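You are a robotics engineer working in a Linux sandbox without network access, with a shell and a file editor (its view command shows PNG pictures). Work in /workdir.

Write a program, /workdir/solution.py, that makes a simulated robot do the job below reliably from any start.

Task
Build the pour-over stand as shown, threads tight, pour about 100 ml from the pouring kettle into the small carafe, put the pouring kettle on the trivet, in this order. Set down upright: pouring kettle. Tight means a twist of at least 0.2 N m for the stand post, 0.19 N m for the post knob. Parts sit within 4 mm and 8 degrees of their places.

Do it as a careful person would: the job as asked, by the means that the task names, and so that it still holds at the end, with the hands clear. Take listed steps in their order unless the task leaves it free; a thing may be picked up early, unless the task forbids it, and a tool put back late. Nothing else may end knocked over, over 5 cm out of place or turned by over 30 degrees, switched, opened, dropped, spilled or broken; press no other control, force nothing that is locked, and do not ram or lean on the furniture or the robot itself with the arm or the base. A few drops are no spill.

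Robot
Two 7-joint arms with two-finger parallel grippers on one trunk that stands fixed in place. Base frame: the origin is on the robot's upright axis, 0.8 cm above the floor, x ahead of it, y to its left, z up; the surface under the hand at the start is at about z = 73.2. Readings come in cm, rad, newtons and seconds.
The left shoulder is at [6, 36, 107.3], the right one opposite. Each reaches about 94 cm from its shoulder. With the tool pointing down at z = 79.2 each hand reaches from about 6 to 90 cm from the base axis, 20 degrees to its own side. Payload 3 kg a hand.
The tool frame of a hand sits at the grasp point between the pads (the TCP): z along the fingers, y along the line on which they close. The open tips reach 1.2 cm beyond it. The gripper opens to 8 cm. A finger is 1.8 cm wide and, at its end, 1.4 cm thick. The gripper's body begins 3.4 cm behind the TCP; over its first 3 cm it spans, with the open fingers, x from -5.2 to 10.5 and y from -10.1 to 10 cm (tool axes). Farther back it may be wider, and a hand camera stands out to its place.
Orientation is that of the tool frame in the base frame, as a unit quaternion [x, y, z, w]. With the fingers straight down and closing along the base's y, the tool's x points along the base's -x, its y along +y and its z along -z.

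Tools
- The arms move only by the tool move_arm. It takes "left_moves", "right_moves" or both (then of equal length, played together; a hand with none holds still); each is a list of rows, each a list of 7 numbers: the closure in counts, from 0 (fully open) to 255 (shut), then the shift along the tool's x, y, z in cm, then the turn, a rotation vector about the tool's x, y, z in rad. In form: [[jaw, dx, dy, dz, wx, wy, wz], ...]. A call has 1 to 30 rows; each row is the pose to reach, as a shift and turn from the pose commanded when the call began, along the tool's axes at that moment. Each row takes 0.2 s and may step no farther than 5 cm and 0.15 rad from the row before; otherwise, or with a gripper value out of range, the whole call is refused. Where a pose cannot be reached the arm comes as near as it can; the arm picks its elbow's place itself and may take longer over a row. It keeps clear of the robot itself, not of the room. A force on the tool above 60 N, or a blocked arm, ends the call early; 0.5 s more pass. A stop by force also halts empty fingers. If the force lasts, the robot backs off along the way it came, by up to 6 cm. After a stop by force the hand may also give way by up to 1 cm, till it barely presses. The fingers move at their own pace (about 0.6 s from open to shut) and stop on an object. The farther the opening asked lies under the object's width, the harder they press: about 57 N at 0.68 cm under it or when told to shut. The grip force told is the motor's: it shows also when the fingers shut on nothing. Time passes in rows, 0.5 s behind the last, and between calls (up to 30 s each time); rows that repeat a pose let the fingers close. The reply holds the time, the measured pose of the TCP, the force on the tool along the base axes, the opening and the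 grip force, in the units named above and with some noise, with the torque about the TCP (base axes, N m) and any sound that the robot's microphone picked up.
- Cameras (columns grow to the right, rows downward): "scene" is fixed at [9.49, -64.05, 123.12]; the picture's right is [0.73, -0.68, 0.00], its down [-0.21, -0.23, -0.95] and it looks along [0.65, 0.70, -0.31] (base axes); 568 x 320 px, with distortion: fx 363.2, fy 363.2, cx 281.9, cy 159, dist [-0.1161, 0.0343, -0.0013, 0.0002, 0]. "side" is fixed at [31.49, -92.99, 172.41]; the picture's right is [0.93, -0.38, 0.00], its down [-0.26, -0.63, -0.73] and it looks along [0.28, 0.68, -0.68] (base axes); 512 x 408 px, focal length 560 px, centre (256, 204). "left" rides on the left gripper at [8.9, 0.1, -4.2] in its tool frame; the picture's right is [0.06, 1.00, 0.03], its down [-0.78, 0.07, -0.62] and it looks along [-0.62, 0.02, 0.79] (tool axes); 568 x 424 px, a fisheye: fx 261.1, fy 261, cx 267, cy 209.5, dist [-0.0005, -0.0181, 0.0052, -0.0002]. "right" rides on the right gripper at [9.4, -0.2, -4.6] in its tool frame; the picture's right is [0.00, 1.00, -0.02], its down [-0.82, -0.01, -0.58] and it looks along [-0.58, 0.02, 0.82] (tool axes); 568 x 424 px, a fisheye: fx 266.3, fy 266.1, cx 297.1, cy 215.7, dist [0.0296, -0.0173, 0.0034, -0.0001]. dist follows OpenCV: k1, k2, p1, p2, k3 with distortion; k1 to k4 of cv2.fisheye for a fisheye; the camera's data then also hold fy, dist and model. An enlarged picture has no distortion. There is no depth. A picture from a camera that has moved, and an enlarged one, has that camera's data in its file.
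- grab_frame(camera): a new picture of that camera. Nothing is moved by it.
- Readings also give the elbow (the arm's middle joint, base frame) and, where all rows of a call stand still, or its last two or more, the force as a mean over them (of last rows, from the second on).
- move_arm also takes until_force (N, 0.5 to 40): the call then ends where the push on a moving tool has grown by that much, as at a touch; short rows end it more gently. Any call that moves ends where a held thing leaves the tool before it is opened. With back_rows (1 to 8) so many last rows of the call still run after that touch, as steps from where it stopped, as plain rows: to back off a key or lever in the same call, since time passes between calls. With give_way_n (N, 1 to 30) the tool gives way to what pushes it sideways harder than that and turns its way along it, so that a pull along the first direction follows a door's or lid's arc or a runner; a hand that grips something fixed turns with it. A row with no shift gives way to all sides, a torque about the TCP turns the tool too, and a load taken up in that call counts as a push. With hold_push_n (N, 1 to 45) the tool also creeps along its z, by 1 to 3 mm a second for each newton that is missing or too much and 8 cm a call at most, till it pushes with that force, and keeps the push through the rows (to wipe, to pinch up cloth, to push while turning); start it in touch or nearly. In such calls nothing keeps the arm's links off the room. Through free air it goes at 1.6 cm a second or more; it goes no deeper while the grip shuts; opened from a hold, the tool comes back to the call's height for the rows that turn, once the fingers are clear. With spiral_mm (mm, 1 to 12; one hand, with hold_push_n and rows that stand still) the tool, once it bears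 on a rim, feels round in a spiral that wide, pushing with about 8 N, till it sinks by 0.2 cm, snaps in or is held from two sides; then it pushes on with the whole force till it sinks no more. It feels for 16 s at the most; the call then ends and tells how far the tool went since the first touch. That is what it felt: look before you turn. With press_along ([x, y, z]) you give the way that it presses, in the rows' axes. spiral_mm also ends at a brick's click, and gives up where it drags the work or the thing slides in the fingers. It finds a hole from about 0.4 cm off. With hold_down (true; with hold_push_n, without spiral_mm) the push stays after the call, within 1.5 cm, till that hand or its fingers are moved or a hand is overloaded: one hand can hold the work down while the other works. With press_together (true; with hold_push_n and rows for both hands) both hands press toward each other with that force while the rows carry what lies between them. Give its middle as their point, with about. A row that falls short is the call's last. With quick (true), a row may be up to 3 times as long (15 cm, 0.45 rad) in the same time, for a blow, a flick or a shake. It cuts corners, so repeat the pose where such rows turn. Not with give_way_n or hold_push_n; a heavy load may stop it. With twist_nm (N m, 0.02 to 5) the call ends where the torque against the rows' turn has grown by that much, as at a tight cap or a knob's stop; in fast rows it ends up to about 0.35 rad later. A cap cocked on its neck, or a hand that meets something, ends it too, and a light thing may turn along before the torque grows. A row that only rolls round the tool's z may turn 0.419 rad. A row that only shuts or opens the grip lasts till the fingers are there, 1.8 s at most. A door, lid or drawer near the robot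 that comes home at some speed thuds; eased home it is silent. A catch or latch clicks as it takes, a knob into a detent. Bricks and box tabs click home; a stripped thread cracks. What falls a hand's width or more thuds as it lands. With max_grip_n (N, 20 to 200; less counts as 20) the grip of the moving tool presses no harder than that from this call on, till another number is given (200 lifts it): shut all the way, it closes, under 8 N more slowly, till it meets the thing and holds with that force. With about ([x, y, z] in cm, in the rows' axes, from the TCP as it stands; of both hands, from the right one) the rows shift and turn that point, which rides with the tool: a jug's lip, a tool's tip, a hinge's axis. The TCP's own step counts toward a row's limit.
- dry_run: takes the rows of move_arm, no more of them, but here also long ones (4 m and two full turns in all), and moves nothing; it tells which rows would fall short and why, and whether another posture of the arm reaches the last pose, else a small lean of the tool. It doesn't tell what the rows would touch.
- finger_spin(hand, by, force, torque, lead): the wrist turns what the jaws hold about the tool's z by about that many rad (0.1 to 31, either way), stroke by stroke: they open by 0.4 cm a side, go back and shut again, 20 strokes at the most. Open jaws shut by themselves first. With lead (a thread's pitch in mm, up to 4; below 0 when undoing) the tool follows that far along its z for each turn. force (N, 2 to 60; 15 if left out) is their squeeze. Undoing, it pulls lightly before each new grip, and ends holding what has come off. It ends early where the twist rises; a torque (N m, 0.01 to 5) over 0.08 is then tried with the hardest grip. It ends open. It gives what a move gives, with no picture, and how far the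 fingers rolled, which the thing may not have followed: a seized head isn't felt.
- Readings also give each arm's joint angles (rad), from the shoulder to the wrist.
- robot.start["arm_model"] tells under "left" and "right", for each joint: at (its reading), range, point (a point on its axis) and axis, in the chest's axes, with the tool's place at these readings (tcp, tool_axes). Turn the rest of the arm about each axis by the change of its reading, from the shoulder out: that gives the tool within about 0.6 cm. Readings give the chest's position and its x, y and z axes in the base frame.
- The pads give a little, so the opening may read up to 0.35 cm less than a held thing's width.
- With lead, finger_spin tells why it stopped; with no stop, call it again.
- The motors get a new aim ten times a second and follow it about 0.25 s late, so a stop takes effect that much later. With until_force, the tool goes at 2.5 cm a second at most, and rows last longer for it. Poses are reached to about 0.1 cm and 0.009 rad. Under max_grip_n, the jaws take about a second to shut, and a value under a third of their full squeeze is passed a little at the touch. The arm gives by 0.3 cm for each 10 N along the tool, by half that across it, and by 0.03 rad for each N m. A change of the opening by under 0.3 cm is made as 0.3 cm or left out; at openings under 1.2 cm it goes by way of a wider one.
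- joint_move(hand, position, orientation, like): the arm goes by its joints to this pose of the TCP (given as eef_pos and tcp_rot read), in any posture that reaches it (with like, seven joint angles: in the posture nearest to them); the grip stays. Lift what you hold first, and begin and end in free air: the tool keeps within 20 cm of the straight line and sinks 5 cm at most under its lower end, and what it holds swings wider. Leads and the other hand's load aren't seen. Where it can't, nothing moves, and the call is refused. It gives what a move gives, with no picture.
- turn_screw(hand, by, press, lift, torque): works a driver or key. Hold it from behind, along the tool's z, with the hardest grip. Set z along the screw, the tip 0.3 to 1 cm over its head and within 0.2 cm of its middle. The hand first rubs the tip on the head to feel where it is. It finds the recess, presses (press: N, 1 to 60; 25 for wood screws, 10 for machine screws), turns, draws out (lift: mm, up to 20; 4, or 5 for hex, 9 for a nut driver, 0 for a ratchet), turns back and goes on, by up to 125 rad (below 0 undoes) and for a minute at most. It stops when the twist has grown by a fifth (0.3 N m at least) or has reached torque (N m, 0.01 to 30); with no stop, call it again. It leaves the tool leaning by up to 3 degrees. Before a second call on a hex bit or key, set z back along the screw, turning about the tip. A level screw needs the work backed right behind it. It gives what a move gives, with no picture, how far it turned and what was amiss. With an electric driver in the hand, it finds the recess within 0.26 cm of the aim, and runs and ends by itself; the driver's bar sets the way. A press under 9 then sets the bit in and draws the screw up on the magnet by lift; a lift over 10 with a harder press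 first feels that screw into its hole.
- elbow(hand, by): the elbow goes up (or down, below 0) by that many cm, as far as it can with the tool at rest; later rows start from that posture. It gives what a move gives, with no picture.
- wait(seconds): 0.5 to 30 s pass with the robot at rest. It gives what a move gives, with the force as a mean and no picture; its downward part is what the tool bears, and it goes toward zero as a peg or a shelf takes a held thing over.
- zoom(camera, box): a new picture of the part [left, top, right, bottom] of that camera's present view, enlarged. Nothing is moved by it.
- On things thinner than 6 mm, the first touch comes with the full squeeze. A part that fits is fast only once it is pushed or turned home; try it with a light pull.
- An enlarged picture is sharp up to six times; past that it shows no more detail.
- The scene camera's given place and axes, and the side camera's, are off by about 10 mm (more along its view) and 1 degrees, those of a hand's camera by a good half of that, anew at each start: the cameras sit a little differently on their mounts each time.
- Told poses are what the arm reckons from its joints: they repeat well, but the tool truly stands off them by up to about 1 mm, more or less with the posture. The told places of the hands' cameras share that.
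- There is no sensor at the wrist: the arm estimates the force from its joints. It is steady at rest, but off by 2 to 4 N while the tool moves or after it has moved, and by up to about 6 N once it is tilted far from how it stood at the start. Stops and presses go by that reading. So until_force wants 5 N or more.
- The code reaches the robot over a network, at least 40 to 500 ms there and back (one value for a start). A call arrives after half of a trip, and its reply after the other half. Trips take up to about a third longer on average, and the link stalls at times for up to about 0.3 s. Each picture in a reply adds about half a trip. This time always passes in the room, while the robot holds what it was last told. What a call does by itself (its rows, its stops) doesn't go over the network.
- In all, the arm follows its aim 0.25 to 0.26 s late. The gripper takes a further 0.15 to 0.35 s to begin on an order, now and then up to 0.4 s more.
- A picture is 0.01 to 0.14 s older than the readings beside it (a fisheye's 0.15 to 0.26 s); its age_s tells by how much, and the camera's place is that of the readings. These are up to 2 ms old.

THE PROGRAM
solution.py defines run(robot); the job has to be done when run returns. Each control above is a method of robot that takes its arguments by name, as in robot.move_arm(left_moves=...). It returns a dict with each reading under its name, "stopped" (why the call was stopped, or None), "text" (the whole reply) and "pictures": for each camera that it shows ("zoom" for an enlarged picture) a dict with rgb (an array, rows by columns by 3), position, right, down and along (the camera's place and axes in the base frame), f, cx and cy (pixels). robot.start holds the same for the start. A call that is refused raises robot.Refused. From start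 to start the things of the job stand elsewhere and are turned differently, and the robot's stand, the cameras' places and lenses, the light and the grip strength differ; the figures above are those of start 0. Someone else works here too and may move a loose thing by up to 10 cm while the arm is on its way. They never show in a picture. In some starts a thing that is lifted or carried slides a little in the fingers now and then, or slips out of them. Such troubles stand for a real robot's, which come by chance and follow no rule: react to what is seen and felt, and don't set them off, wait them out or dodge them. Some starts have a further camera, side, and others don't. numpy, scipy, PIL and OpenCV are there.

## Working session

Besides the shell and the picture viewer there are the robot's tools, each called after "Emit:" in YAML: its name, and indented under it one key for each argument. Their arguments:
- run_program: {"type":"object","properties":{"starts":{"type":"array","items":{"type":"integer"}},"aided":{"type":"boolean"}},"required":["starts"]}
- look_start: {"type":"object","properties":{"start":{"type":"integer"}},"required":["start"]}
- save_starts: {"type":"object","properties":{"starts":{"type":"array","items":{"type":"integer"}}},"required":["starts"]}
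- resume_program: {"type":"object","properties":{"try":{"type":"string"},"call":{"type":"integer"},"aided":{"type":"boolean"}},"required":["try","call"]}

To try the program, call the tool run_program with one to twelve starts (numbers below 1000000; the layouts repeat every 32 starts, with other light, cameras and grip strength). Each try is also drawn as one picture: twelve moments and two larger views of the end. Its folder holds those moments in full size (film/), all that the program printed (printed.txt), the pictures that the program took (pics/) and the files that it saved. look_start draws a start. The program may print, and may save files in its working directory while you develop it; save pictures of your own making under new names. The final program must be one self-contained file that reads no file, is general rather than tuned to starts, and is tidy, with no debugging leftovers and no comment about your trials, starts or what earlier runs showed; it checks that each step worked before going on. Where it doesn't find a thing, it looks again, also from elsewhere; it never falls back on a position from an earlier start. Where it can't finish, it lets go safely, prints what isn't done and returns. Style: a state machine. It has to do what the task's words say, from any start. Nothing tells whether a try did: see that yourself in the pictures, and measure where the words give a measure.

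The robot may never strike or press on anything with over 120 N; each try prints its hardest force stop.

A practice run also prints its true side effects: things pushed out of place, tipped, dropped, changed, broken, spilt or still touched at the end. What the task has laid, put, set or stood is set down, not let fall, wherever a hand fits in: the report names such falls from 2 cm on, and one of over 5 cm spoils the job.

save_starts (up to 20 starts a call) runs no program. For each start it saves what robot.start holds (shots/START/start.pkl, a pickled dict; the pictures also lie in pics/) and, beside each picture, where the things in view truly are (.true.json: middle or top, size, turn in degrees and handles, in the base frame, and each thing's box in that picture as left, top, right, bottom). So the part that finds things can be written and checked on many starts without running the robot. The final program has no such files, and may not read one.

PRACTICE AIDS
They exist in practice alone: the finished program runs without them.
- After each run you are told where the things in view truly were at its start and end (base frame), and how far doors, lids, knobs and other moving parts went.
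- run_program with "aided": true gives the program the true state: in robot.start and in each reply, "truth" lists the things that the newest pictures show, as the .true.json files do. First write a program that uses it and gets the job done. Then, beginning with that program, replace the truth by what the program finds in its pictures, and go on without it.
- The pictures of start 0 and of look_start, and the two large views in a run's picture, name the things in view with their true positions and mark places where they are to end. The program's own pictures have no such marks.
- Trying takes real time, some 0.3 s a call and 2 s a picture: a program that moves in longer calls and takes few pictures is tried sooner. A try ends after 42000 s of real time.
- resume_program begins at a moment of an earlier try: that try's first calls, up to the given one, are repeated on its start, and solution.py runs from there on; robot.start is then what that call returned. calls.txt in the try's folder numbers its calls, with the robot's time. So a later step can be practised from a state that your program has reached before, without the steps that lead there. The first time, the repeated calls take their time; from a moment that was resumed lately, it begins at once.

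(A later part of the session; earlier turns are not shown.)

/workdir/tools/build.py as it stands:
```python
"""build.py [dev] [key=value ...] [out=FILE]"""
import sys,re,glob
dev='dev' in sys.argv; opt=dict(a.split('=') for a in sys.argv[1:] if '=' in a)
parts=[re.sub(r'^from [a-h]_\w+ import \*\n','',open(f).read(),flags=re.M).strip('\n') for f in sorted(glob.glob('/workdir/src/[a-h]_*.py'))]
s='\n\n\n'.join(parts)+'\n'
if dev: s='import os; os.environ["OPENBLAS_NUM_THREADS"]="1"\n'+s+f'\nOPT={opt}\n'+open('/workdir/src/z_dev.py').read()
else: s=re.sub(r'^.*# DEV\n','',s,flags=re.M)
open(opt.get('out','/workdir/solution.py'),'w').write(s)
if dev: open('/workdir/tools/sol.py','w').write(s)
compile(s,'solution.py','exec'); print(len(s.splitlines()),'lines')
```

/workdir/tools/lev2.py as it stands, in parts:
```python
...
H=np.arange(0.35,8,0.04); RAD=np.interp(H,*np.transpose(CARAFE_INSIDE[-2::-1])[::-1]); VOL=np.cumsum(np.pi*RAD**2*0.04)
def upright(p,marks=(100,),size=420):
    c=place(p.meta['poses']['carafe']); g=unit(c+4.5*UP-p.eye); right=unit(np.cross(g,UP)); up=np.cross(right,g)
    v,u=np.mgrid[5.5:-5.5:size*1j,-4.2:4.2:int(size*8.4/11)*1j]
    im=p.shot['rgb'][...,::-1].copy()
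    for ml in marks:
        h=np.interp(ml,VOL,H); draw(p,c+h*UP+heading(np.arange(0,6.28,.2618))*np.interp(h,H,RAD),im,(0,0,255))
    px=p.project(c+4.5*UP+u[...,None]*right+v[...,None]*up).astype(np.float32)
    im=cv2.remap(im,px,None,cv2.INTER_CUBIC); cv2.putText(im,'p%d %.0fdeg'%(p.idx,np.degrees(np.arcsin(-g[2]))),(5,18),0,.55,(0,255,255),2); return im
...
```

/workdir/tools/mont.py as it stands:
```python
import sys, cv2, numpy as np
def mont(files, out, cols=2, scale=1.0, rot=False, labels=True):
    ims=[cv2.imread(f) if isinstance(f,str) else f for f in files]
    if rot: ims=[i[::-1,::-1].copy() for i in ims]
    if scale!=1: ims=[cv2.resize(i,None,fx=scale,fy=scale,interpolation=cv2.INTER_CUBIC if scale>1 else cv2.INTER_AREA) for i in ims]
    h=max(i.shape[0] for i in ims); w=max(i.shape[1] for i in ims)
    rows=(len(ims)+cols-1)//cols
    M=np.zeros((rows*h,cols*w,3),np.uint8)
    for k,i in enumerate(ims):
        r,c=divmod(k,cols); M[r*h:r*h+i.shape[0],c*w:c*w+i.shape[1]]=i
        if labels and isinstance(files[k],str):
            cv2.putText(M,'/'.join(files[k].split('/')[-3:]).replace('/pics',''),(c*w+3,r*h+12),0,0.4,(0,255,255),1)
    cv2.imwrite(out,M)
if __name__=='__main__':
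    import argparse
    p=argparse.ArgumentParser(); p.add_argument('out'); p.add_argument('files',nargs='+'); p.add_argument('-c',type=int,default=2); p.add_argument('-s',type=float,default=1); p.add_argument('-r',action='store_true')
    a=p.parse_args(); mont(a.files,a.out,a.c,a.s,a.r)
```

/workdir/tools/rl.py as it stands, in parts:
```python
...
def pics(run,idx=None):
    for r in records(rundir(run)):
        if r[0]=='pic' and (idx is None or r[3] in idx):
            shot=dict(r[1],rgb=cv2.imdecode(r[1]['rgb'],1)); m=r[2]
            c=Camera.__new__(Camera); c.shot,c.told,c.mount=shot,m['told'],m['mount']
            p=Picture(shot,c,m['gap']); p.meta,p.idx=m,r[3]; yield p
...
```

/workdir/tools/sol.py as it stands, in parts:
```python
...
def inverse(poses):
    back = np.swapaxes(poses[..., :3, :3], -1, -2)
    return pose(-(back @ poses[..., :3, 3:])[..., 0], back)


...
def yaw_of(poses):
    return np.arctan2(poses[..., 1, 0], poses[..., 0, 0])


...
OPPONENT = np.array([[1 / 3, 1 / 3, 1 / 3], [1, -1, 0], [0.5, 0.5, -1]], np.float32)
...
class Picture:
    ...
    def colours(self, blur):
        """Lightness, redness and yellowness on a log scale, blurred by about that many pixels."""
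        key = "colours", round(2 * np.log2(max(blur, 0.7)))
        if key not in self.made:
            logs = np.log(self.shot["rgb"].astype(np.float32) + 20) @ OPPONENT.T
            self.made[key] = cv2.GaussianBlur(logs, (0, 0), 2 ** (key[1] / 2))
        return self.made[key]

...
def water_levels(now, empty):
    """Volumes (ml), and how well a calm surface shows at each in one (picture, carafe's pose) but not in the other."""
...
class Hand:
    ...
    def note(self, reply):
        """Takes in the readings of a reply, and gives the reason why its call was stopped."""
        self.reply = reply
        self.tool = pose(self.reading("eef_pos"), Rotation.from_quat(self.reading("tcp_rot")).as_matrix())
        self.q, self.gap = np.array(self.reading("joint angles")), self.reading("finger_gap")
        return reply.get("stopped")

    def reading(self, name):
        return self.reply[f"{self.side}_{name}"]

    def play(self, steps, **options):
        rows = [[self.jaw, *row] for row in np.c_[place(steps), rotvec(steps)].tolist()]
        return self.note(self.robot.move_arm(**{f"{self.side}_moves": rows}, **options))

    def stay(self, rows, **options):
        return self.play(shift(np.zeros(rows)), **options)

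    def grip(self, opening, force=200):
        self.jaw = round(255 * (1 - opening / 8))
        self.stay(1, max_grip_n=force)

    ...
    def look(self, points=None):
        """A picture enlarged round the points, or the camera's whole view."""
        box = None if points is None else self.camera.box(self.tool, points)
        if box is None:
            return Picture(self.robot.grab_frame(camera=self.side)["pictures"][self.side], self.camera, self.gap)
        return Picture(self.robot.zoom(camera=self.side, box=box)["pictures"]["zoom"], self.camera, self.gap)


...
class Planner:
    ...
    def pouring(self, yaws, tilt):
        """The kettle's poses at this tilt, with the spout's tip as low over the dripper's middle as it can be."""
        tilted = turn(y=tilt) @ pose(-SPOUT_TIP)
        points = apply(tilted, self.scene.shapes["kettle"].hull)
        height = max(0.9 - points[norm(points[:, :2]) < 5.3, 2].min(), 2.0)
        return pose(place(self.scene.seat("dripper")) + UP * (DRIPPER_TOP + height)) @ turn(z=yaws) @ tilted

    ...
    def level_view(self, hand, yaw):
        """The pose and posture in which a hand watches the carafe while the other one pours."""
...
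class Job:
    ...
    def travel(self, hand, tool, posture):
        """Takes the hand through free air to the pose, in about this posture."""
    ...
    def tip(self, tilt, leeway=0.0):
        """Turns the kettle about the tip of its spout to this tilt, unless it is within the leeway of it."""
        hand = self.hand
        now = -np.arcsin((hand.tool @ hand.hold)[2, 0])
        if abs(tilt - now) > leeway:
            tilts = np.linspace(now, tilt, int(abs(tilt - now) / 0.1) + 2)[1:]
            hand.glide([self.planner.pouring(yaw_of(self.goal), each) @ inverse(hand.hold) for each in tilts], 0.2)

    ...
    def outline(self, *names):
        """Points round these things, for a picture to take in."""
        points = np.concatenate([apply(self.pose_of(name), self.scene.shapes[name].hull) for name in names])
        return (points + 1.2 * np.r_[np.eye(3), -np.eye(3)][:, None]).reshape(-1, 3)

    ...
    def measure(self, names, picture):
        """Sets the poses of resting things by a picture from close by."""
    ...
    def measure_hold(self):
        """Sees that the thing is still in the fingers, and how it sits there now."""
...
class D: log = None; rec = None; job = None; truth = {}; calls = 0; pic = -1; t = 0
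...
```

```bash
cd /workdir && cat src/d_vision.py; cat src/z_dev.py
```

```text
from c_things import *


# ---------------------------------------------------------------- pictures

OPPONENT = np.array([[1 / 3, 1 / 3, 1 / 3], [1, -1, 0], [0.5, 0.5, -1]], np.float32)


def camera_pose(shot):
    return frame(shot["position"], shot["along"], shot["right"])


def through_lens(shot, points):
    """Pixels of points given in the camera's frame."""
    flat = points[..., :2] / np.maximum(points[..., 2:], 1e-3)
    if shot.get("model") == "fisheye":
        radius = norm(points[..., :2]) + 1e-9
        angle = np.arctan2(radius, points[..., 2])
        flat = points[..., :2] * (angle * np.polyval([*shot["dist"][::-1], 1], angle ** 2) / radius)[..., None]
    return flat * [shot["f"], shot.get("fy", shot["f"])] + [shot["cx"], shot["cy"]]


def read(image, pixels):
    flat = np.resize(pixels.astype(np.float32), (pixels.size // 2048 + 1, 1024, 2))
    values = cv2.remap(image, np.clip(flat, -9, 9000), None, cv2.INTER_LINEAR, borderMode=cv2.BORDER_REPLICATE)
    return values.reshape(-1, image.shape[2])[:pixels.size // 2].reshape(pixels.shape[:-1] + image.shape[2:])


def ramp(value, zero, one):
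    return np.clip((value - zero) / (one - zero), 0, 1)


class Camera:
    """A hand's camera: where it is said to sit on the tool, and where it does sit."""

    def __init__(self, shot, tool):
        self.shot = shot
        self.told = self.mount = inverse(tool) @ camera_pose(shot)

    def box(self, tool, points):
        """The square part of the view that holds the points, or None if they are out of view."""
        pixels = through_lens(self.shot, apply(inverse(tool @ self.mount), points))
        size = self.shot["rgb"].shape[1::-1]
        low, high = np.clip(pixels.min(0), 0, size), np.clip(pixels.max(0), 0, size)
        return [int(v) for v in (*low, *high)] if min(high - low) > 8 else None


class Picture:
    def __init__(self, shot, camera, gap):
        self.shot, self.camera, self.gap, self.made = shot, camera, gap, {}
        self.tool, self.table_colour = camera_pose(shot) @ inverse(camera.told), None

    @property
    def eye(self):
        return place(self.tool @ self.camera.mount)

    def project(self, points):
        return through_lens(self.shot, apply(inverse(self.tool @ self.camera.mount), points))

    def pixel(self, points):
        """The size of a pixel at these points."""
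        local = apply(inverse(self.tool @ self.camera.mount), points)
        far = norm(local) if self.shot.get("model") else np.maximum(local[..., 2], 0.6 * norm(local))
        return np.median(far) / self.shot["f"]

    def holds(self, points):
        pixels = self.project(points)
        return np.all((pixels > 2) & (pixels < np.array(self.shot["rgb"].shape[1::-1]) - 3), -1)

    def shows(self, points):
        """Which points lie in the picture and not behind the hand's own body or fingers."""
        eye = place(self.camera.mount)
        ray = apply(inverse(self.tool), points) - eye
        seen = self.holds(points) & (unit(ray) @ self.camera.mount[:3, 2] > 0.52)
        for x in (1.05, 0, -1.05):
            share = (x - eye[0]) / np.minimum(ray[..., 0], -1e-6)
            out, z = abs(eye[1] + ray[..., 1] * share) - self.gap / 2, eye[2] + ray[..., 2] * share
            finger = (out > ramp(z, -0.8, -1.0) - 0.12) & (out < 1.4 + 1.1 * ramp(z, -0.4, -2.1))
            seen &= (share > 1) | (z > 1.3) | ((z > -3.0) & ~finger)
        return seen

    def colours(self, blur):
        """Lightness, redness and yellowness on a log scale, blurred by about that many pixels."""
        key = "colours", round(2 * np.log2(max(blur, 0.7)))
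        if key not in self.made:
            logs = np.log(self.shot["rgb"].astype(np.float32) + 20) @ OPPONENT.T
            self.made[key] = cv2.GaussianBlur(logs, (0, 0), 2 ** (key[1] / 2))
        return self.made[key]

    def edge_field(self, width):
        """The way that edges run, as a vector of the doubled angle, spread over about that many pixels."""
        key = "edges", round(2 * np.log2(max(width, 1)))
        if key not in self.made:
            width = 2 ** (key[1] / 2)
            dy, dx = np.gradient(self.colours(width / 4), axis=(0, 1))
            tensor = np.stack([(dx * dx - dy * dy).sum(-1), (2 * dx * dy).sum(-1), (dx * dx + dy * dy).sum(-1)], -1)
            tensor = cv2.GaussianBlur(tensor / np.sqrt(tensor[..., 2:] + 1e-6), (0, 0), width / 1.6)
            self.made[key] = tensor[..., :2] / (tensor[..., 2:] + 0.04 / width)
        return self.made[key]

    def edginess(self, points, tangents, slack):
        """From -1 to 1, how much the picture has edges along the tangents within the slack (cm) of the points."""
        pixels = self.project(points)
        run = unit(self.project(points + 0.1 * tangents) - pixels)
        field = read(self.edge_field(slack / self.pixel(points)), pixels)
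        return field[..., 0] * (run[..., 1] ** 2 - run[..., 0] ** 2) - 2 * field[..., 1] * run[..., 0] * run[..., 1]

    def match(self, points, tangents, reach):
        """For contour points: the way across, how far that way the best edge lies, and how clear it is."""
        across = unit(np.cross(points - self.eye, tangents))
        along = unit(np.cross(across, points - self.eye))
        pixel = self.pixel(points)
        reach = max(reach, 2.5 * pixel)
        step = reach / 7
        offsets = np.arange(-9, 10) * step
        blur = max(0.7, 0.5 * step / pixel)
        strips = points + along * np.array([-2, 0, 2])[:, None, None, None] * blur * pixel + across * offsets[:, None, None]
        colours = read(self.colours(blur), self.project(strips))
        jump = norm(np.gradient(colours.mean(0), axis=0)) * 2.5 * blur * pixel / step
        drift = norm(colours[2] - colours[0]) * 0.6
        clarity = jump ** 2 / (jump ** 2 + 6 * drift ** 2 + 0.035 ** 2)
        peak = (jump[1:-1] > jump[:-2]) & (jump[1:-1] >= jump[2:])
        merit = (clarity * np.sqrt(jump) * np.exp(-(offsets[:, None] / reach) ** 2))[1:-1] * peak
        best, each = merit.argmax(0) + 1, np.arange(len(points))
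        before, top, after = (jump[best + k, each] for k in (-1, 0, 1))
        offset = offsets[best] + step * np.clip(0.5 * (after - before) / (2 * top - before - after + 1e-9), -0.5, 0.5)
        return across, offset, clarity[best, each] * peak.any(0)

    def gauge(self, spots):
        """Notes how the table looks, from spots of which a good part are bare. Tones are judged against that."""
        colours = read(self.colours(1), self.project(spots[self.shows(spots)]))
        if len(colours) < 20:
            colours = self.colours(1).reshape(-1, 3)
        self.table_colour = np.median(colours[colours[:, 2] >= np.median(colours[:, 2])], 0)

    def tones(self, points):
        """From 0 to 1, how much the colour at each point is of each tone."""
        light, red, yellow = np.moveaxis(read(self.colours(0.12 / self.pixel(points)), self.project(points)), -1, 0)
        table = self.table_colour
        light, pale = light - table[0], ramp(yellow / table[2], 0.8, 0.55)
        return np.stack([0 * light, ramp(light, 0.0, -0.25) * pale, ramp(light, -0.25, 0.1) * pale,
                         ramp(light, -0.05, -0.3) * ramp(red - table[1], -0.05, 0.05) * ramp(yellow / table[2], 0.25, 0.45),
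                         ramp(light, -0.7, -0.4) * (1 - pale), ramp(red, 0.02, -0.1),
                         ramp(yellow / table[2], 0.97, 0.85) * ramp(light, -0.6, -0.35) * ramp(light, 0.35, 0.2)], -1)


# ---------------------------------------------------------------- fitting shapes to pictures

def in_sight(picture, points, covers):
    seen = picture.shows(points)
    for shape, at in covers:
        back = inverse(at)
        seen[seen] = ~shape.hides(apply(back, points[seen] + 0.7 * unit(picture.eye - points[seen])), apply(back, picture.eye))
    return seen


def sight_edges(picture, shape, at, reach, covers):
    """The shape's contour points in sight, with the way across, the offset and clarity of their edges, and weights."""
    points, tangents, weight = shape.contour(apply(inverse(at), picture.eye))
    points, tangents = apply(at, points), tangents @ at[:3, :3].T
    weight = weight * norm(np.cross(unit(points - picture.eye), tangents))
    seen = in_sight(picture, points, covers)
    if seen.sum() < 8:
        return None
    return points[seen], *picture.match(points[seen], tangents[seen], reach), weight[seen]


def levers(points, across, axes):
    """How a small shift and turn in the given frame moves the points across their edges."""
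    points, across = apply(inverse(axes), points), across @ axes[:3, :3]
    return np.concatenate([across, np.cross(points, across)], -1)


def nudge(change):
    return pose(change[:3]) @ turn(*change[3:])


def robust_solve(rows, spread_of, so_far):
    """The change that best explains the (levers, offsets, weights, tolerance) rows, within the given spreads."""
    lever, offset, weight, tolerance = (np.concatenate(v) for v in zip(*rows))
    stiffness, change = 1 / np.maximum(spread_of, 1e-5) ** 2, np.zeros(len(so_far))
    for widen in (2, 1.5, 1, 1, 1):
        trust = weight / (1 + ((offset - lever @ change) / (widen * tolerance)) ** 2) ** 2
        change = np.linalg.solve(lever.T @ (lever * trust[:, None]) + np.diag(stiffness),
                                 lever.T @ (trust * offset) - stiffness * so_far)
    return change


def fit(shape, at, pictures, freedom, covers=(), axes=None, reaches=(0.8, 0.4, 0.2, 0.12)):
    """The pose near the given one whose contours best meet the pictures' edges; freedom is its spread in the axes."""
    axes, moved = pose(apply(at, shape.middle)) if axes is None else axes, np.zeros(6)
    relative = inverse(axes) @ at
    for reach in reaches:
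        rows = []
        for picture in pictures:
            if edges := sight_edges(picture, shape, axes @ relative, reach, covers):
                points, across, offset, clarity, weight = edges
                pixel = picture.pixel(points)
                rows.append((levers(points, across, axes), offset, weight * clarity / (0.1 + pixel) ** 2,
                             np.full(len(points), max(0.5 * reach, pixel))))
        if rows:
            change = robust_solve(rows, np.array(freedom), moved)
            axes, moved = axes @ nudge(change), moved + change
    return axes @ relative


def support(shape, at, pictures, covers=()):
    """The shares of the shape's contours and of its tones that the pictures bear out, or None if it is out of sight."""
    met, whole, toned = 0, 0, []
    for picture in pictures:
        if edges := sight_edges(picture, shape, at, 0.2, covers):
            points, _, offset, clarity, weight = edges
            met += weight @ (ramp(clarity, 0.15, 0.65) * ramp(abs(offset) - picture.pixel(points), 0.14, 0.04))
            whole += weight.sum()
        if edges and picture.table_colour is not None:
            points, tones = shape.patches(apply(inverse(at), picture.eye))
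            points = apply(at, points)
            seen = in_sight(picture, points, covers)
            if seen.any():
                toned.extend(picture.tones(points[seen])[np.arange(seen.sum()), tones[seen]])
    return (met / whole, np.mean(toned or 1)) if whole else None


def calibrate(finger_pictures, shape=None, at=None, pictures=()):
    """Sets the cameras' mounts by the look of their own fingers and of one thing, and gives that thing's pose."""
    cameras = list(dict.fromkeys(picture.camera for picture in finger_pictures))
    spreads = np.concatenate([[1, 1, 1, 0.02, 0.02, 0.02] * len(cameras), [3, 3, 3, 0, 0, 0.2]])

    def row(picture, points, across, offset, weight, tolerance, of_thing=0):
        lever, first = np.zeros((len(points), len(spreads))), 6 * cameras.index(picture.camera)
        lever[:, first:first + 6], lever[:, -6:] = -levers(points, across, picture.tool), of_thing
        return lever, offset, weight, np.full(len(points), tolerance)

    for reach in (0.2, 0.15, 0.1, 0.07, 0.07):
        rows = []
        for picture in finger_pictures:
            points, tangents, _ = finger_wire(picture.gap).edges
            points, tangents = apply(picture.tool, points), tangents @ picture.tool[:3, :3].T
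            across, offset, clarity = picture.match(points, tangents, reach)
            rows.append(row(picture, points, across, offset, clarity * picture.holds(points) / 0.03 ** 2, 0.5 * reach))
        for picture in pictures:
            if edges := sight_edges(picture, shape, at, 4 * reach, ()):
                points, across, offset, clarity, weight = edges
                rows.append(row(picture, points, across, offset, weight * clarity / 0.3 ** 2, 2 * reach,
                                levers(points, across, at)))
        change = robust_solve(rows, spreads, 0 * spreads).reshape(-1, 6)
        for camera, its_change in zip(cameras, change):
            camera.mount = nudge(its_change) @ camera.mount
        at = at if shape is None else at @ nudge(change[-1])
    return at


def rough_mount(finger_pictures):
    """Shifts a camera's mount till its fingers lie about where its pictures show them."""
    shifts = np.mgrid[-1.5:1.6:0.25, -1.2:1.3:0.12, -1.5:1.6:0.12].reshape(3, -1).T
    score = 0
    for picture in finger_pictures:
        points, tangents, _ = (v[::3] for v in finger_wire(picture.gap).edges)
        held = picture.holds(apply(picture.tool, points))
        score += picture.edginess(apply(picture.tool, points[held] - shifts[:, None]),
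                                  tangents[held] @ picture.tool[:3, :3].T, 0.14).sum(1)
    camera = finger_pictures[0].camera
    camera.mount = pose(shifts[np.argmax(score)]) @ camera.mount


class Sweep:
    """Looks for shapes all over a part of the table, by maps of edges and tones at each height."""

    def __init__(self, pictures, low, high, floor, step=0.4, slack=0.5):
        self.pictures, self.step, self.slack, self.levels = pictures, step, slack, {}
        self.grid = np.moveaxis(np.mgrid[low[0]:high[0]:step, low[1]:high[1]:step, floor:floor + 1:2][..., 0], 0, -1)

    def level(self, height):
        if height not in self.levels:
            points, total, count = self.grid + UP * height, np.zeros(self.grid.shape[:2] + (9,)), 0.3
            for picture in self.pictures:
                seen = picture.shows(points)
                if seen.any():
                    ways = [picture.edginess(points[seen], heading(k * np.pi / 4), self.slack) for k in range(4)]
                    total[seen] += np.c_[(ways[0] - ways[2]) / 2, (ways[1] - ways[3]) / 2, picture.tones(points[seen])]
                    count += seen[..., None]
            self.levels[height] = np.moveaxis(total / count, -1, 0).astype(np.float32)
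        return self.levels[height]

    def _gather(self, points, channels, weights):
        total = np.zeros(self.grid.shape[:2], np.float32)
        for point, channel, weight in zip(points, channels, weights):
            i, j = np.round(point[:2] / self.step).astype(int)
            source = self.level(round(point[2]))[channel, max(i, 0):i if i < 0 else None, max(j, 0):j if j < 0 else None]
            total[max(-i, 0):-i if i > 0 else None, max(-j, 0):-j if j > 0 else None] += np.float32(weight) * source
        return total

    def find(self, shape, rest, yaws, count):
        """The likeliest poses of a shape that lies as in the rest pose, turned by one of the yaws."""
        above = apply(inverse(rest), UP * 300)
        points, tangents, weight = shape.contour(above)
        some = np.searchsorted(np.cumsum(weight), (np.arange(70) + 0.5) / 70 * weight.sum())
        spots, tones = shape.patches(above)
        few = slice(None, None, len(spots) // 30 + 1)
        scores = []
        for at in turn(z=yaws) @ rest:
            run = tangents[some] @ at[:3, :3].T
            score = self._gather(np.tile(apply(at, points[some]), (2, 1)), np.repeat([0, 1], 70),
                                 np.r_[run[:, 0] ** 2 - run[:, 1] ** 2, 2 * run[:, 0] * run[:, 1]] / 70)
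            if len(spots):
                score *= 0.3 + self._gather(apply(at, spots[few]), tones[few] + 2, np.ones(30)) / len(spots[few])
            scores.append(score)
        scores = np.array(scores)
        best = np.argpartition(-scores, 2000, None)[:2000]
        found = []
        for k, i, j in zip(*np.unravel_index(best[np.argsort(-scores.flat[best])], scores.shape)):
            if len(found) < count and all(norm(self.grid[i, j] - p) > 2 or abs(wrap(yaws[k] - y)) > 0.6 for p, y in found):
                found.append((self.grid[i, j], yaws[k]))
        return [pose(p) @ turn(z=y) @ rest for p, y in found]


def water_levels(now, empty):
    """Volumes (ml), and how well a calm surface shows at each in one (picture, carafe's pose) but not in the other."""
    heights = np.arange(0.35, 8, 0.04)
    radii = np.interp(heights, *np.transpose(CARAFE_INSIDE[-2::-1])[::-1])

    def drop(picture, carafe, side):
        toward = side * (picture.eye - place(carafe))
        arc = heading(np.arctan2(toward[1], toward[0]) + np.linspace(-1.1, 1.1, 31))
        points = place(carafe) + UP * heights[:, None, None] + arc * radii[:, None, None]
        colours = picture.colours(0.04 / picture.pixel(points))
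        return (read(colours, picture.project(points - 0.1 * UP)) - read(colours, picture.project(points + 0.1 * UP))) @ [1, 0, 1]

    near = drop(*now, 1) - np.maximum(drop(*empty, 1), 0)
    far = abs(drop(*now, -1) - drop(*empty, -1))
    merit = ramp(near, 0.02, 0.16).mean(1) * (0.4 + 0.6 * ramp(far, 0.02, 0.12).mean(1))
    return np.cumsum(np.pi * radii ** 2 * 0.04), merit
# dev only: recorder, log and resume
import pickle, time, sys, os, traceback
np.set_printoptions(suppress=True, precision=2, linewidth=200)
TN = {'cork pad':'cork pad','carafe':'small carafe','brass arm':'brass arm','dripper':'cone dripper','post':'stand post','knob':'post knob','kettle':'pouring kettle','trivet':'trivet','base':'stand base'}
class D: log = None; rec = None; job = None; truth = {}; calls = 0; pic = -1; t = 0
def truth_error(name, at):
    t = D.truth.get(TN.get(name))
    return None if t is None else apply(at, D.job.scene.shapes[name].middle) - t['centre']
def dev(tag, **k):
    if D.log is None: return
    pickle.dump(('dev', tag, dict(k), D.pic), D.rec)
    if 'at' in k: k['err'] = truth_error(k['name'], k.pop('at'))
    print('   ', tag, 'p%d' % D.pic, *[f'{n}={np.round(v, 2) if isinstance(v, (float, np.ndarray, list)) else v}'.replace('name=', '') for n, v in k.items() if v is not None], file=D.log, flush=True)
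class Recorder:
    def __init__(s, robot): s.robot, s.start, s.Refused = robot, robot.start, robot.Refused
    def __getattr__(s, name):
        def call(**k):
            try: r = getattr(s.robot, name)(**k)
            except s.Refused as e: print('    REFUSED', name, e, file=D.log, flush=True); raise
            D.calls += 1; t0 = D.t; D.t = r.get('time_s', D.t); q = {a: b for a, b in r.items() if a != 'pictures'}
            for c, p in (r.get('pictures') or {}).items():
                D.pic += 1; D.truth = {t['name']: t for t in r.get('truth') or [] if 'centre' in t}
                h = D.job.hands[k['camera'] == 'right']; j = D.job
                pickle.dump(('pic', dict(p, rgb=cv2.imencode('.png', p['rgb'])[1]), dict(side=h.side, gap=h.gap, told=h.camera.told, mount=h.camera.mount, state=j.state.name, step=j.todo[:1], poses=dict(j.scene.poses), built=list(j.scene.built), held=j.hand.held, hold=j.hand.hold, tool=j.hand.tool, truth=D.truth), D.pic), D.rec)
            pickle.dump(('call', name, k, q), D.rec); D.rec.flush()
            odd = {a: b for a, b in q.items() if 'out of reach' in a or 'stops so far' in a or 'sound' in a or 'heard' in a or a == 'fingers rolled'}
            if name == 'joint_move':
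                e = abs(np.array(r[k['hand'] + '_joint angles']) - k['like']).max()
                if e > 0.25: odd['posture off'] = round(e, 2)
            if odd or (r.get('stopped') and 'as much as was asked' not in r['stopped'] and 'torque grew' not in r['stopped']): print('    !', name, k.get('by', ''), (r.get('stopped') or '')[:130], odd, file=D.log, flush=True)
            return r
        return call
def snapshot(job):
    return dict(job={k: v for k, v in vars(job).items() if k not in ('robot', 'scene', 'hands', 'planner', 'finger_pictures', 'hand', 'shunned', 'empty', 'state', 'advance')}, state=job.state.name, hand=job.hands.index(job.hand),
                scene={k: v for k, v in vars(job.scene).items() if k != 'shapes'}, hands=[({k: v for k, v in vars(h).items() if k not in ('robot', 'chain', 'camera', 'reply')}, h.camera.mount, None) for h in job.hands])
def restore(job, s):
    vars(job).update(s['job']); vars(job.scene).update(s['scene']); job.state = State[s['state']]; job.hand = job.hands[s['hand']]
    for h, (v, m, c) in zip(job.hands, s['hands']): vars(h).update(v); h.camera.mount = m
def records(run):
    with open(f'/workdir/runs/{run}/rec.pkl', 'rb') as f:
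        while True:
            try: yield pickle.load(f)
            except Exception: return
def run(robot):
    D.log, D.rec = open('log.txt', 'w'), open('rec.pkl', 'wb'); rb = Recorder(robot); snap = None; D.t = robot.start['time_s']
    if D.t > 0:
        for r in [r for run in OPT['resume'].split(',') for r in records(run) if r[0] in ('start', 'snap')]:
            if r[0] == 'start': rb.start = r[1]
            if r[0] == 'snap' and r[1] <= D.t + 0.05 and (snap is None or r[1] > snap[1]): snap = r
    pickle.dump(('start', rb.start), D.rec)
    job = D.job = Job(rb)
    if snap: restore(job, snap[2]); D.calls = snap[3]; [h.note(robot.start) for h in job.hands]
    advance = job.advance
    def traced():
        pickle.dump(('snap', D.t, snapshot(job), D.calls), D.rec)
        D.bad = getattr(D, 'bad', 0) + (job.state is State.RECOVER)
        if D.bad > int(OPT.get('bad', 5)) or D.t > 1900 or OPT.get('until', '').replace('-', ' ') in (job.state.name, *job.todo[:1]): job.todo = []; return State.END
        print(job.state.name, job.todo[:1], job.hand.side, 'via' * (job.stops is not None), 'call', D.calls, 't', D.t, 'cpu %.0f' % time.process_time(), 'cost %.1f' % getattr(job.planner, 'last_cost', 0), file=D.log, flush=True)
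        n = job.troubles; s = advance()
        return s
    job.advance = traced
    class Tee:
        def write(s, t): out.write(t); D.log.write(t)
        def flush(s): out.flush(); D.log.flush()
    out, sys.stdout = sys.stdout, Tee()
    if 'exp' in OPT: exec(open('/workdir/tmp/' + OPT['exp']).read(), globals()); job.run = lambda: exp(job)
    try: job.run(); print('poured %.0f' % job.poured, 'cpu %.0f' % time.process_time())
    except Exception: print(traceback.format_exc()[-900:])
    finally: sys.stdout = out; D.log.close(); D.rec.close()
```

```bash
cd /workdir && cat runs/044_start3/log.txt; cat tools/lev2.py; cat tools/rl.py; grep -n "CARAFE" src/c_things.py
```

```text
    measure p0 base by=[ 0.05  0.16 -0.  ] like=1.43 err=[ 0.14  0.09 -0.13]
    hold p1 kettle by=[ 0.04 -0.04 -0.03] rot=[ 0.06 -0.24 -0.25] like=1.41 k=0 err=[-0.01 -0.08 -0.03]
    hold p2 kettle by=[ 0.03 -0.01  0.01] rot=[-0.02  0.6  -0.12] like=1.35 k=0 err=[-0.06 -0.   -0.15]
33 32.99957774459197 1.3:-6.80 2.4:-5.57 3.6:-5.50 4.7:-5.42 5.9:-5.33 7.0:-5.26 8.1:-5.23 9.3:-5.19 10.5:-5.13 11.6:-5.09 12.7:-5.06 13.9:-5.04 15.1:-5.05 16.2:-5.06 17.4:-5.07 18.5:-5.06 19.6:-5.06 20.8:-5.07 21.9:-5.06 23.1:-5.06 24.2:-5.06 25.4:-5.08 26.5:-5.07 27.7:-5.09 28.8:-5.06 30.0:-5.06 31.1:-5.09 32.2:-5.07 33.4:-5.05 34.5:-5.05 35.7:-5.06
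pic 4
39.5 39.39815246650219 1.4:-5.30 2.5:-4.95 3.6:-4.85 4.8:-4.75 5.9:-4.67 7.0:-4.61 8.2:-4.55 9.3:-4.51 10.6:-4.45 11.7:-4.40 12.9:-4.39 14.0:-4.37 15.2:-4.38 16.3:-4.38 17.5:-4.38 18.6:-4.41 19.8:-4.40 20.9:-4.40 22.1:-4.39 23.4:-4.38 24.5:-4.38 25.6:-4.38 26.8:-4.35 27.9:-4.37 29.0:-4.39 30.2:-4.38 31.3:-4.39 32.4:-4.41 33.6:-4.40 34.7:-4.40 35.9:-4.41
pic 5
poured 0 cpu 2
"""lev2.py RUN:start:pic,pic.. ... : carafe pictures turned upright, with 50/100/150 ml rings"""
from rl import *
H=np.arange(0.35,8,0.04); RAD=np.interp(H,*np.transpose(CARAFE_INSIDE[-2::-1])[::-1]); VOL=np.cumsum(np.pi*RAD**2*0.04)
def upright(p,marks=(100,),size=420):
    c=place(p.meta['poses']['carafe']); g=unit(c+4.5*UP-p.eye); right=unit(np.cross(g,UP)); up=np.cross(right,g)
    v,u=np.mgrid[5.5:-5.5:size*1j,-4.2:4.2:int(size*8.4/11)*1j]
    im=p.shot['rgb'][...,::-1].copy()
    for ml in marks:
        h=np.interp(ml,VOL,H); draw(p,c+h*UP+heading(np.arange(0,6.28,.2618))*np.interp(h,H,RAD),im,(0,0,255))
    px=p.project(c+4.5*UP+u[...,None]*right+v[...,None]*up).astype(np.float32)
    im=cv2.remap(im,px,None,cv2.INTER_CUBIC); cv2.putText(im,'p%d %.0fdeg'%(p.idx,np.degrees(np.arcsin(-g[2]))),(5,18),0,.55,(0,255,255),2); return im
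if __name__=='__main__':
    ims=[]
    for a in sys.argv[1:]:
        if ':' in a: r,s,i=a.split(':'); ims+=[upright(p) for p in pics(f'{r}:{s}',[int(v) for v in i.split(',')])]
    mont(ims,'/workdir/tmp/a.png',5,1)
"""helpers on recorded runs"""
import sys,glob; sys.path.insert(0,'/workdir/tools')
from sol import *
from mont import mont
def rundir(a): return os.path.basename(sorted(glob.glob('/workdir/runs/'+(a.replace(':','_start') if ':' in a else a+'*')))[0])
class Fake:
    Refused=KeyError
    def __init__(s,st): s.start=st
SH={}
def job_at(run,call=None,state=None,step=None):
    """the Job as it was at the (last) snapshot with this call no., or the first with that state/step"""
    snap=None
    for r in records(rundir(run)):
        if r[0]=='start': st=r[1]
        if r[0]=='snap' and (call is None or r[3]==call) and state in (None,r[2]['state']) and step in (None,*r[2]['job']['todo'][:1]):
            snap=r
            if state or step: break
    job=D.job=Job(Fake(st)); job.scene.shapes=SH.setdefault('s',job.scene.shapes); restore(job,snap[2]); return job
def pics(run,idx=None):
    for r in records(rundir(run)):
        if r[0]=='pic' and (idx is None or r[3] in idx):
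            shot=dict(r[1],rgb=cv2.imdecode(r[1]['rgb'],1)); m=r[2]
            c=Camera.__new__(Camera); c.shot,c.told,c.mount=shot,m['told'],m['mount']
            p=Picture(shot,c,m['gap']); p.meta,p.idx=m,r[3]; yield p
def draw(p,pts,im,col=(255,0,255)):
    for u in p.project(pts):
        if np.all(abs(u)<2000): cv2.circle(im,tuple(int(round(v*8)) for v in u),4,col,-1,cv2.LINE_AA,3)
def overlay(p,items=None,plain=False):
    im=p.shot['rgb'][...,::-1].copy(); m=p.meta; S=SH.setdefault('s',None) or SH.update(s=build_shapes()) or SH['s']
    if items is None: items=list(m['poses'].items())+([(m['held'],m['tool']@m['hold'])] if m['held'] else [])
    for n,at in items*(not plain):
        X=apply(at,S[n].contour(apply(inverse(at),p.eye))[0]); draw(p,X[p.shows(X)],im)
    cv2.putText(im,'p%d %s'%(p.idx,m['state']),(5,22),0,.7,(0,255,255),2); return im
if __name__=='__main__':
    # rl.py RUN i,j,k cols scale [plain]
    idx=[int(v) for v in sys.argv[2].split(',')]
    mont([overlay(p,plain='plain' in sys.argv) for p in pics(sys.argv[1],idx)],'/workdir/tmp/a.png',int(sys.argv[3]),float(sys.argv[4]))
12:CARAFE_INSIDE = [(1.7, 9.0), (2.4, 7.0), (3.0, 4.6), (2.95, 1.4), (2.15, 0.35), (0, 0.35)]
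46:                                (2.02, 10.3), (2.2, 11), (2.65, 12.1), (2.3, 12.2), (1.7, 10.3)] + CARAFE_INSIDE), GLASS)),
```

```bash
cd /workdir/tools && cat > lev3.py <<'E'
from lev2 import *
ps={p.idx:p for p in pics('044:3')}
c=ps[3].meta['poses']['carafe']
for i in (4,5,6):
    v,m=water_levels((ps[i],c),(ps[3],c)); k=[j for j in range(1,len(m)-1) if m[j]>=m[j-1] and m[j]>m[j+1] and m[j]>.1]; print(i,[(round(v[j]),round(H[j],2),round(m[j],2)) for j in k])
mont([upright(ps[i],(100,),560) for i in (3,4,5,6)],'/workdir/tmp/a.png',4,1)
E
python lev3.py
```

```text
4 [(24, np.float64(1.47), np.float64(0.16)), (49, np.float64(2.35), np.float64(0.11)), (52, np.float64(2.47), np.float64(0.14)), (77, np.float64(3.39), np.float64(0.18)), (103, np.float64(4.31), np.float64(0.11))]
5 [(24, np.float64(1.47), np.float64(0.15)), (52, np.float64(2.47), np.float64(0.14)), (75, np.float64(3.31), np.float64(0.15)), (142, np.float64(5.79), np.float64(0.53))]
6 [(24, np.float64(1.47), np.float64(0.13)), (52, np.float64(2.47), np.float64(0.14)), (75, np.float64(3.31), np.float64(0.16)), (142, np.float64(5.79), np.float64(0.56))]
```

View /workdir/tmp/a.png

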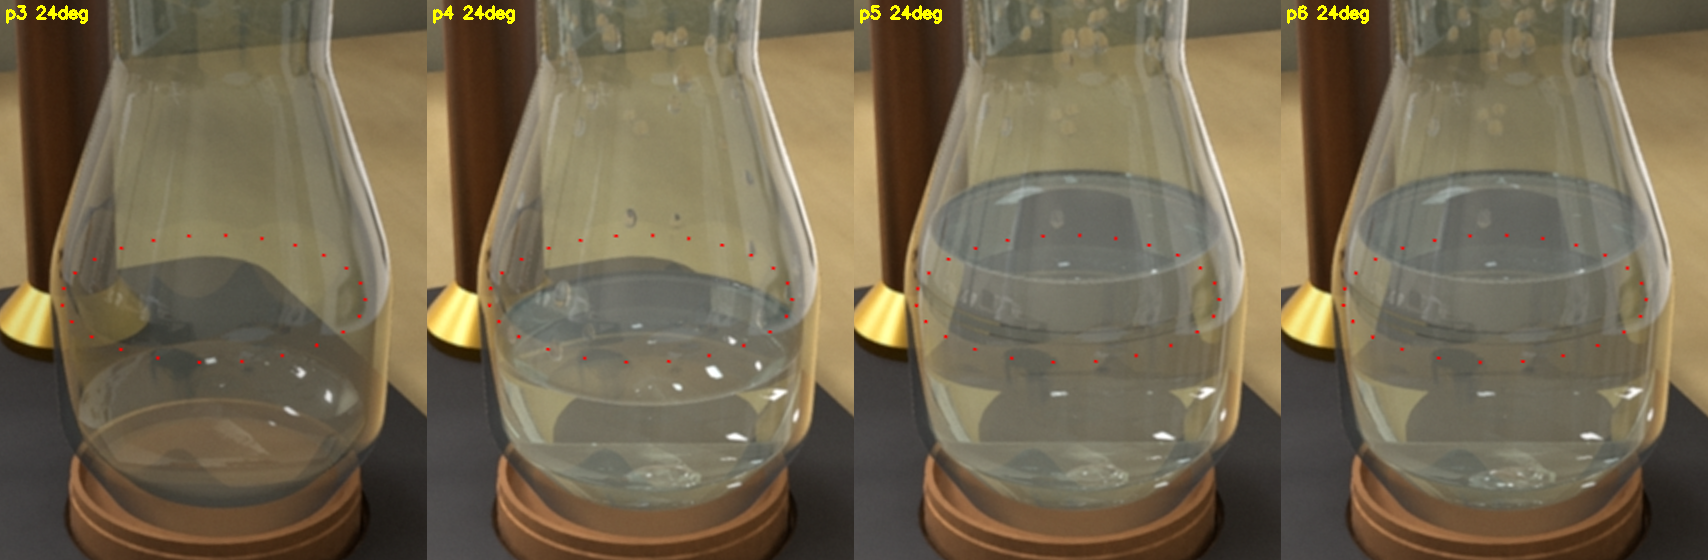

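```bash
cd /workdir && grep -h "pour p" runs/043_start7/log.txt runs/043_start3/log.txt; cat > tmp/e3.py <<'E'
def exp(job):
    hand, helper, scene = job.hand, job.helper, job.scene
    helper.grip(8)
    job.travel(helper, *job.planner.level_view(helper, yaw_of(job.goal)))
    job.measure(["base"], helper.look(job.outline("base")))
    view = job.outline("cork pad", "carafe")
    job.measure_hold(); job.tip(np.radians(19)); job.measure_hold(); job.tip(np.radians(21)); helper.look(view)
    for k in range(3):
        hand.note(job.robot.wait(seconds=0.5)); print(hand.reading('mean force')[2],file=D.log)
    for deg in (33.5,):
        now=-np.arcsin((hand.tool @ hand.hold)[2, 0])
        rows=inverse(hand.tool)@np.array([job.planner.pouring(yaw_of(job.goal), t) @ inverse(hand.hold) for t in np.linspace(now,np.radians(deg),3)[1:]])
        t0=D.t; hand.play(rows); out=[(D.t-t0,hand.reading('force')[2])]
        for k in range(30):
            hand.note(job.robot.wait(seconds=0.5)); out.append((D.t-t0,hand.reading('mean force')[2]))
        print(deg,np.degrees(-np.arcsin((hand.tool @ hand.hold)[2, 0])),*['%.1f:%.2f'%v for v in out],file=D.log); helper.look(view); print('pic',D.pic,file=D.log)
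    job.tip(0.); hand.stay(10); helper.look(view)
E
python tools/build.py dev resume=043_start7 exp=e3.py
```

```text
    pour p125 tilt=5.73 poured=0.0 ml=12.29 likely=0.02 merit=0.02
    pour p127 tilt=8.31 poured=0.0 ml=54.1 likely=0.0 merit=0.0
    pour p129 tilt=10.89 poured=0.0 ml=36.45 likely=0.0 merit=0.01
    pour p131 tilt=13.46 poured=0.0 ml=12.29 likely=0.03 merit=0.03
    pour p133 tilt=16.04 poured=0.0 ml=0.58 likely=0.0 merit=0.01
    pour p135 tilt=18.62 poured=0.0 ml=12.29 likely=0.0 merit=0.01
    pour p137 tilt=21.2 poured=0.0 ml=12.29 likely=0.0 merit=0.01
    pour p139 tilt=23.78 poured=0.0 ml=12.29 likely=0.01 merit=0.01
    pour p141 tilt=26.36 poured=0.0 ml=15.03 likely=0.01 merit=0.04
    pour p143 tilt=28.93 poured=12.0 ml=18.99 likely=0.23 merit=0.23
    pour p148 tilt=31.51 poured=64.08 ml=64.08 likely=0.41 merit=0.43
    pour p153 tilt=34.09 poured=83.05 ml=83.05 likely=0.71 merit=0.71
    pour p158 tilt=35.42 poured=111.18 ml=111.18 likely=0.7 merit=0.7
    pour p102 tilt=5.73 poured=0.0 ml=24.38 likely=0.0 merit=0.0
    pour p104 tilt=8.31 poured=0.0 ml=13.18 likely=0.06 merit=0.06
    pour p106 tilt=10.89 poured=0.0 ml=13.18 likely=0.07 merit=0.07
    pour p108 tilt=13.46 poured=0.0 ml=13.18 likely=0.06 merit=0.06
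    pour p110 tilt=16.04 poured=0.0 ml=13.18 likely=0.06 merit=0.06
    pour p112 tilt=18.62 poured=0.0 ml=13.18 likely=0.06 merit=0.06
    pour p114 tilt=21.2 poured=0.0 ml=13.18 likely=0.03 merit=0.03
    pour p116 tilt=23.78 poured=0.0 ml=13.18 likely=0.03 merit=0.03
    pour p118 tilt=26.36 poured=0.0 ml=13.18 likely=0.02 merit=0.06
    pour p120 tilt=28.93 poured=12.0 ml=21.1 likely=0.19 merit=0.2
    pour p125 tilt=31.51 poured=41.7 ml=52.99 likely=0.15 merit=0.19
    pour p130 tilt=34.09 poured=103.27 ml=103.27 likely=0.27 merit=0.39
1932 lines
```

```bash
cd /workdir && ls runs | tail -4 && grep -n "^OPT" solution.py && grep -n "^POUR" runs/043_start7/log.txt
```

```text
043_start5
043_start7
043_start8
044_start3
1863:OPT={'resume': '043_start7', 'exp': 'e3.py'}
246:POUR ['water'] right  call 498 t 954.2 cpu 78 cost 3.1
```

Emit:
resume_program:
  try: "043_start7"
  call: 498
  aided: true

```text
start 7: the program ran to its end; ended at 1023 s after 49 calls; force stops 0; side effects: po kettle is still touched; picture: runs/045_start7/film.png
truly, at the start (base frame, cm): cork pad middle [52.7, 18.4, 75.3], turned -60.0 degrees; small carafe middle [59.6, 27.1, 80.8], turned 109.0 degrees; brass arm middle [57.6, 5.7, 75.6], turned -65.0 degrees; cone dripper middle [72.7, 29.4, 78.2], turned -89.0 degrees; stand post middle [69.3, 36.7, 75.9], turned -129.0 degrees; post knob middle [67.1, 18.3, 75.6], turned 158.0 degrees; pouring kettle middle [69.1, -24.8, 79.8], turned 7.0 degrees; trivet top [63.6, -10.5, 75.4], turned -167.0 degrees; trivet middle [63.6, -10.5, 75.0], turned -77.0 degrees
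truly, at the end (base frame, cm): cork pad middle [73.7, 3.6, 76.7], turned -116.0 degrees; small carafe middle [73.6, 3.7, 83.3], turned 82.0 degrees; brass arm middle [71.6, 6.8, 92.2], turned -56.0 degrees; cone dripper middle [73.8, 3.6, 93.5], turned -68.0 degrees; stand post middle [68.5, 11.2, 85.4], turned -153.0 degrees; post knob middle [68.5, 11.2, 94.1], turned 139.0 degrees; pouring kettle middle [76.3, -6.4, 101.3], turned -76.0 degrees; trivet top [63.6, -10.5, 75.4], turned -167.0 degrees; stand base middle [71.9, 6.2, 76.1], turned -56.0 degrees; pour-over stand leaflet middle [100.4, 9.3, 87.9], turned -80.0 degrees; trivet middle [63.6, -10.5, 75.0], turned -77.0 degrees; sample box inner wall middle [77.6, -35.1, 74.8], turned to -0.0 degrees (shut 90.0, open 0.0); sample box wall top middle [78.2, -38.0, 74.8], turned to -0.0 degrees (shut 90.0, open 0.0); sample box front wall middle [78.7, -40.9, 74.8], turned to -0.0 degrees (shut 90.0, open 0.0); sample box left front ear middle [89.3, -39.1, 74.8], turned to -0.0 degrees (shut 90.0, open 0.0); sample box right front ear middle [68.1, -43.0, 74.8], turned to -0.0 degrees (shut 90.0, open 0.0)
truly, parts that move: sample box inner wall turns from 90 (shut) to 0 (open) degrees: -0 at the start, -0 to -0 on the way, -0 at the end; sample box wall top turns from 90 (shut) to 0 (open) degrees: -0 at the start, -0 to -0 on the way, -0 at the end; sample box front wall turns from 90 (shut) to 0 (open) degrees: -0 at the start, -0 to -0 on the way, -0 at the end; sample box left front ear turns from 90 (shut) to 0 (open) degrees: -0 at the start, -0 to -0 on the way, -0 at the end; sample box right front ear turns from 90 (shut) to 0 (open) degrees: -0 at the start, -0 to -0 on the way, -0 at the end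; sample box right side turns from 90 (shut) to 0 (open) degrees: -0 at the start, -0 to -0 on the way, -0 at the end; sample box left side turns from 90 (shut) to 0 (open) degrees: -0 at the start, -0 to -0 on the way, -0 at the end
poured 0 cpu 2
```

```bash
cd /workdir/tools && cat ../runs/045_start7/log.txt && cat > lev3.py <<'E'
from lev2 import *
ps={p.idx:p for p in pics('045:7')}
c=ps[3].meta['poses']['carafe']
for i in (4,5):
    v,m=water_levels((ps[i],c),(ps[3],c)); k=[j for j in range(1,len(m)-1) if m[j]>=m[j-1] and m[j]>m[j+1] and m[j]>.1]; print(i,[(round(v[j]),round(H[j],2),round(m[j],2)) for j in k])
mont([upright(ps[i],(100,),500) for i in (3,4,5)],'/workdir/tmp/a.png',3,1)
E
python lev3.py
```

```text
    measure p0 base by=[-0.09 -0.24 -0.  ] like=1.44 err=[-0.02 -0.11 -0.15]
    hold p1 kettle by=[-0.01 -0.01 -0.02] rot=[-0.07  0.26 -0.21] like=1.39 k=0 err=[-0.1   0.08 -0.09]
    hold p2 kettle by=[-0.01 -0.    0.  ] rot=[-0.05  0.49 -0.08] like=1.41 k=0 err=[-0.04 -0.02 -0.12]
-5.27
-5.27
-5.29
33.5 33.424376359805635 1.0:-4.30 2.2:-3.92 3.4:-3.79 4.6:-3.66 5.8:-3.57 6.9:-3.49 8.1:-3.42 9.3:-3.38 10.5:-3.28 11.6:-3.24 12.8:-3.19 14.0:-3.16 15.2:-3.15 16.3:-3.15 17.5:-3.16 18.6:-3.17 19.8:-3.15 21.0:-3.17 22.2:-3.19 23.3:-3.17 24.5:-3.14 25.7:-3.16 26.8:-3.14 28.0:-3.12 29.2:-3.09 30.3:-3.07 31.6:-3.06 32.8:-3.10 33.9:-3.08 35.1:-3.08 36.4:-3.07
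pic 4
poured 0 cpu 2
4 [(49, np.float64(2.35), np.float64(0.14)), (85, np.float64(3.67), np.float64(0.3)), (90, np.float64(3.83), np.float64(0.38))]
5 [(49, np.float64(2.35), np.float64(0.13)), (86, np.float64(3.71), np.float64(0.3)), (90, np.float64(3.83), np.float64(0.38))]
```

View /workdir/tmp/a.png

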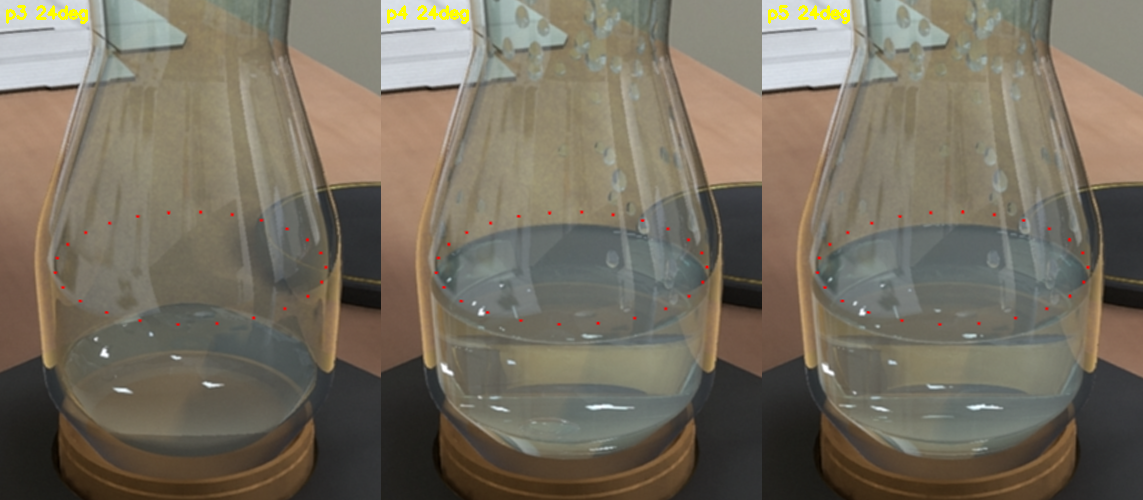

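```bash
cd /workdir/tools && grep -h "pour p" ../runs/030*/log.txt | cut -c1-70; cat > lev4.py <<'E'
from lev2 import *
SETS={'043:3':(100,[102,110,116,118,120,125,130]),'043:7':(123,[127,139,141,143,148,153,158]),'044:3':(3,[4,5,6]),'045:7':(3,[4,5])}
def load():
    out=[]
    for r,(e,l) in SETS.items():
        ps={p.idx:p for p in pics(r,[e]+l)}
        out+=[(r,ps[i],ps[e],ps[i].meta['poses']['carafe']) for i in l]
    return out
if __name__=='__main__':
    ims=[]
    for r,p,e,c in load():
        if p.idx in (102,110,127,6): continue
        d=p.colours(1.5)-e.colours(1.5)
        q=Picture(dict(p.shot,rgb=np.clip(128+400*(d@np.linalg.inv(OPPONENT).T),0,255).astype(np.uint8)),p.camera,8); q.meta,q.idx=p.meta,p.idx
        ims.append(upright(q,(),300))
    mont(ims,'/workdir/tmp/a.png',8,1)
E
python lev4.py
```

```text
    pour p14 tilt=8.0 ml=71.88 merit=0.01 w=[ 4.08  3.06 -1.02]
    pour p16 tilt=10.98 ml=71.88 merit=0.01 w=[-4.08 -3.06 -3.06 -4.08
    pour p18 tilt=13.96 ml=71.88 merit=0.01 w=[1.02]
    pour p20 tilt=16.94 ml=14.1 merit=0.01 w=[2.04]
    pour p22 tilt=19.92 ml=70.76 merit=0.01 w=[-1.02]
    pour p24 tilt=22.9 ml=72.99 merit=0.01 w=[1.02]
    pour p26 tilt=25.88 ml=17.97 merit=0.16 w=[-9.17  0.  ]
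    pour p28 tilt=28.86 ml=56.32 merit=0.48 w=[ -8.15  -8.15 -70.34 -1
    pour p30 tilt=31.84 ml=83.05 merit=0.43 w=[-11.21 -30.58 -10.19  -
    pour p32 tilt=33.14 ml=97.64 merit=0.66 w=[-7.14 -4.08  4.08  3.06
```

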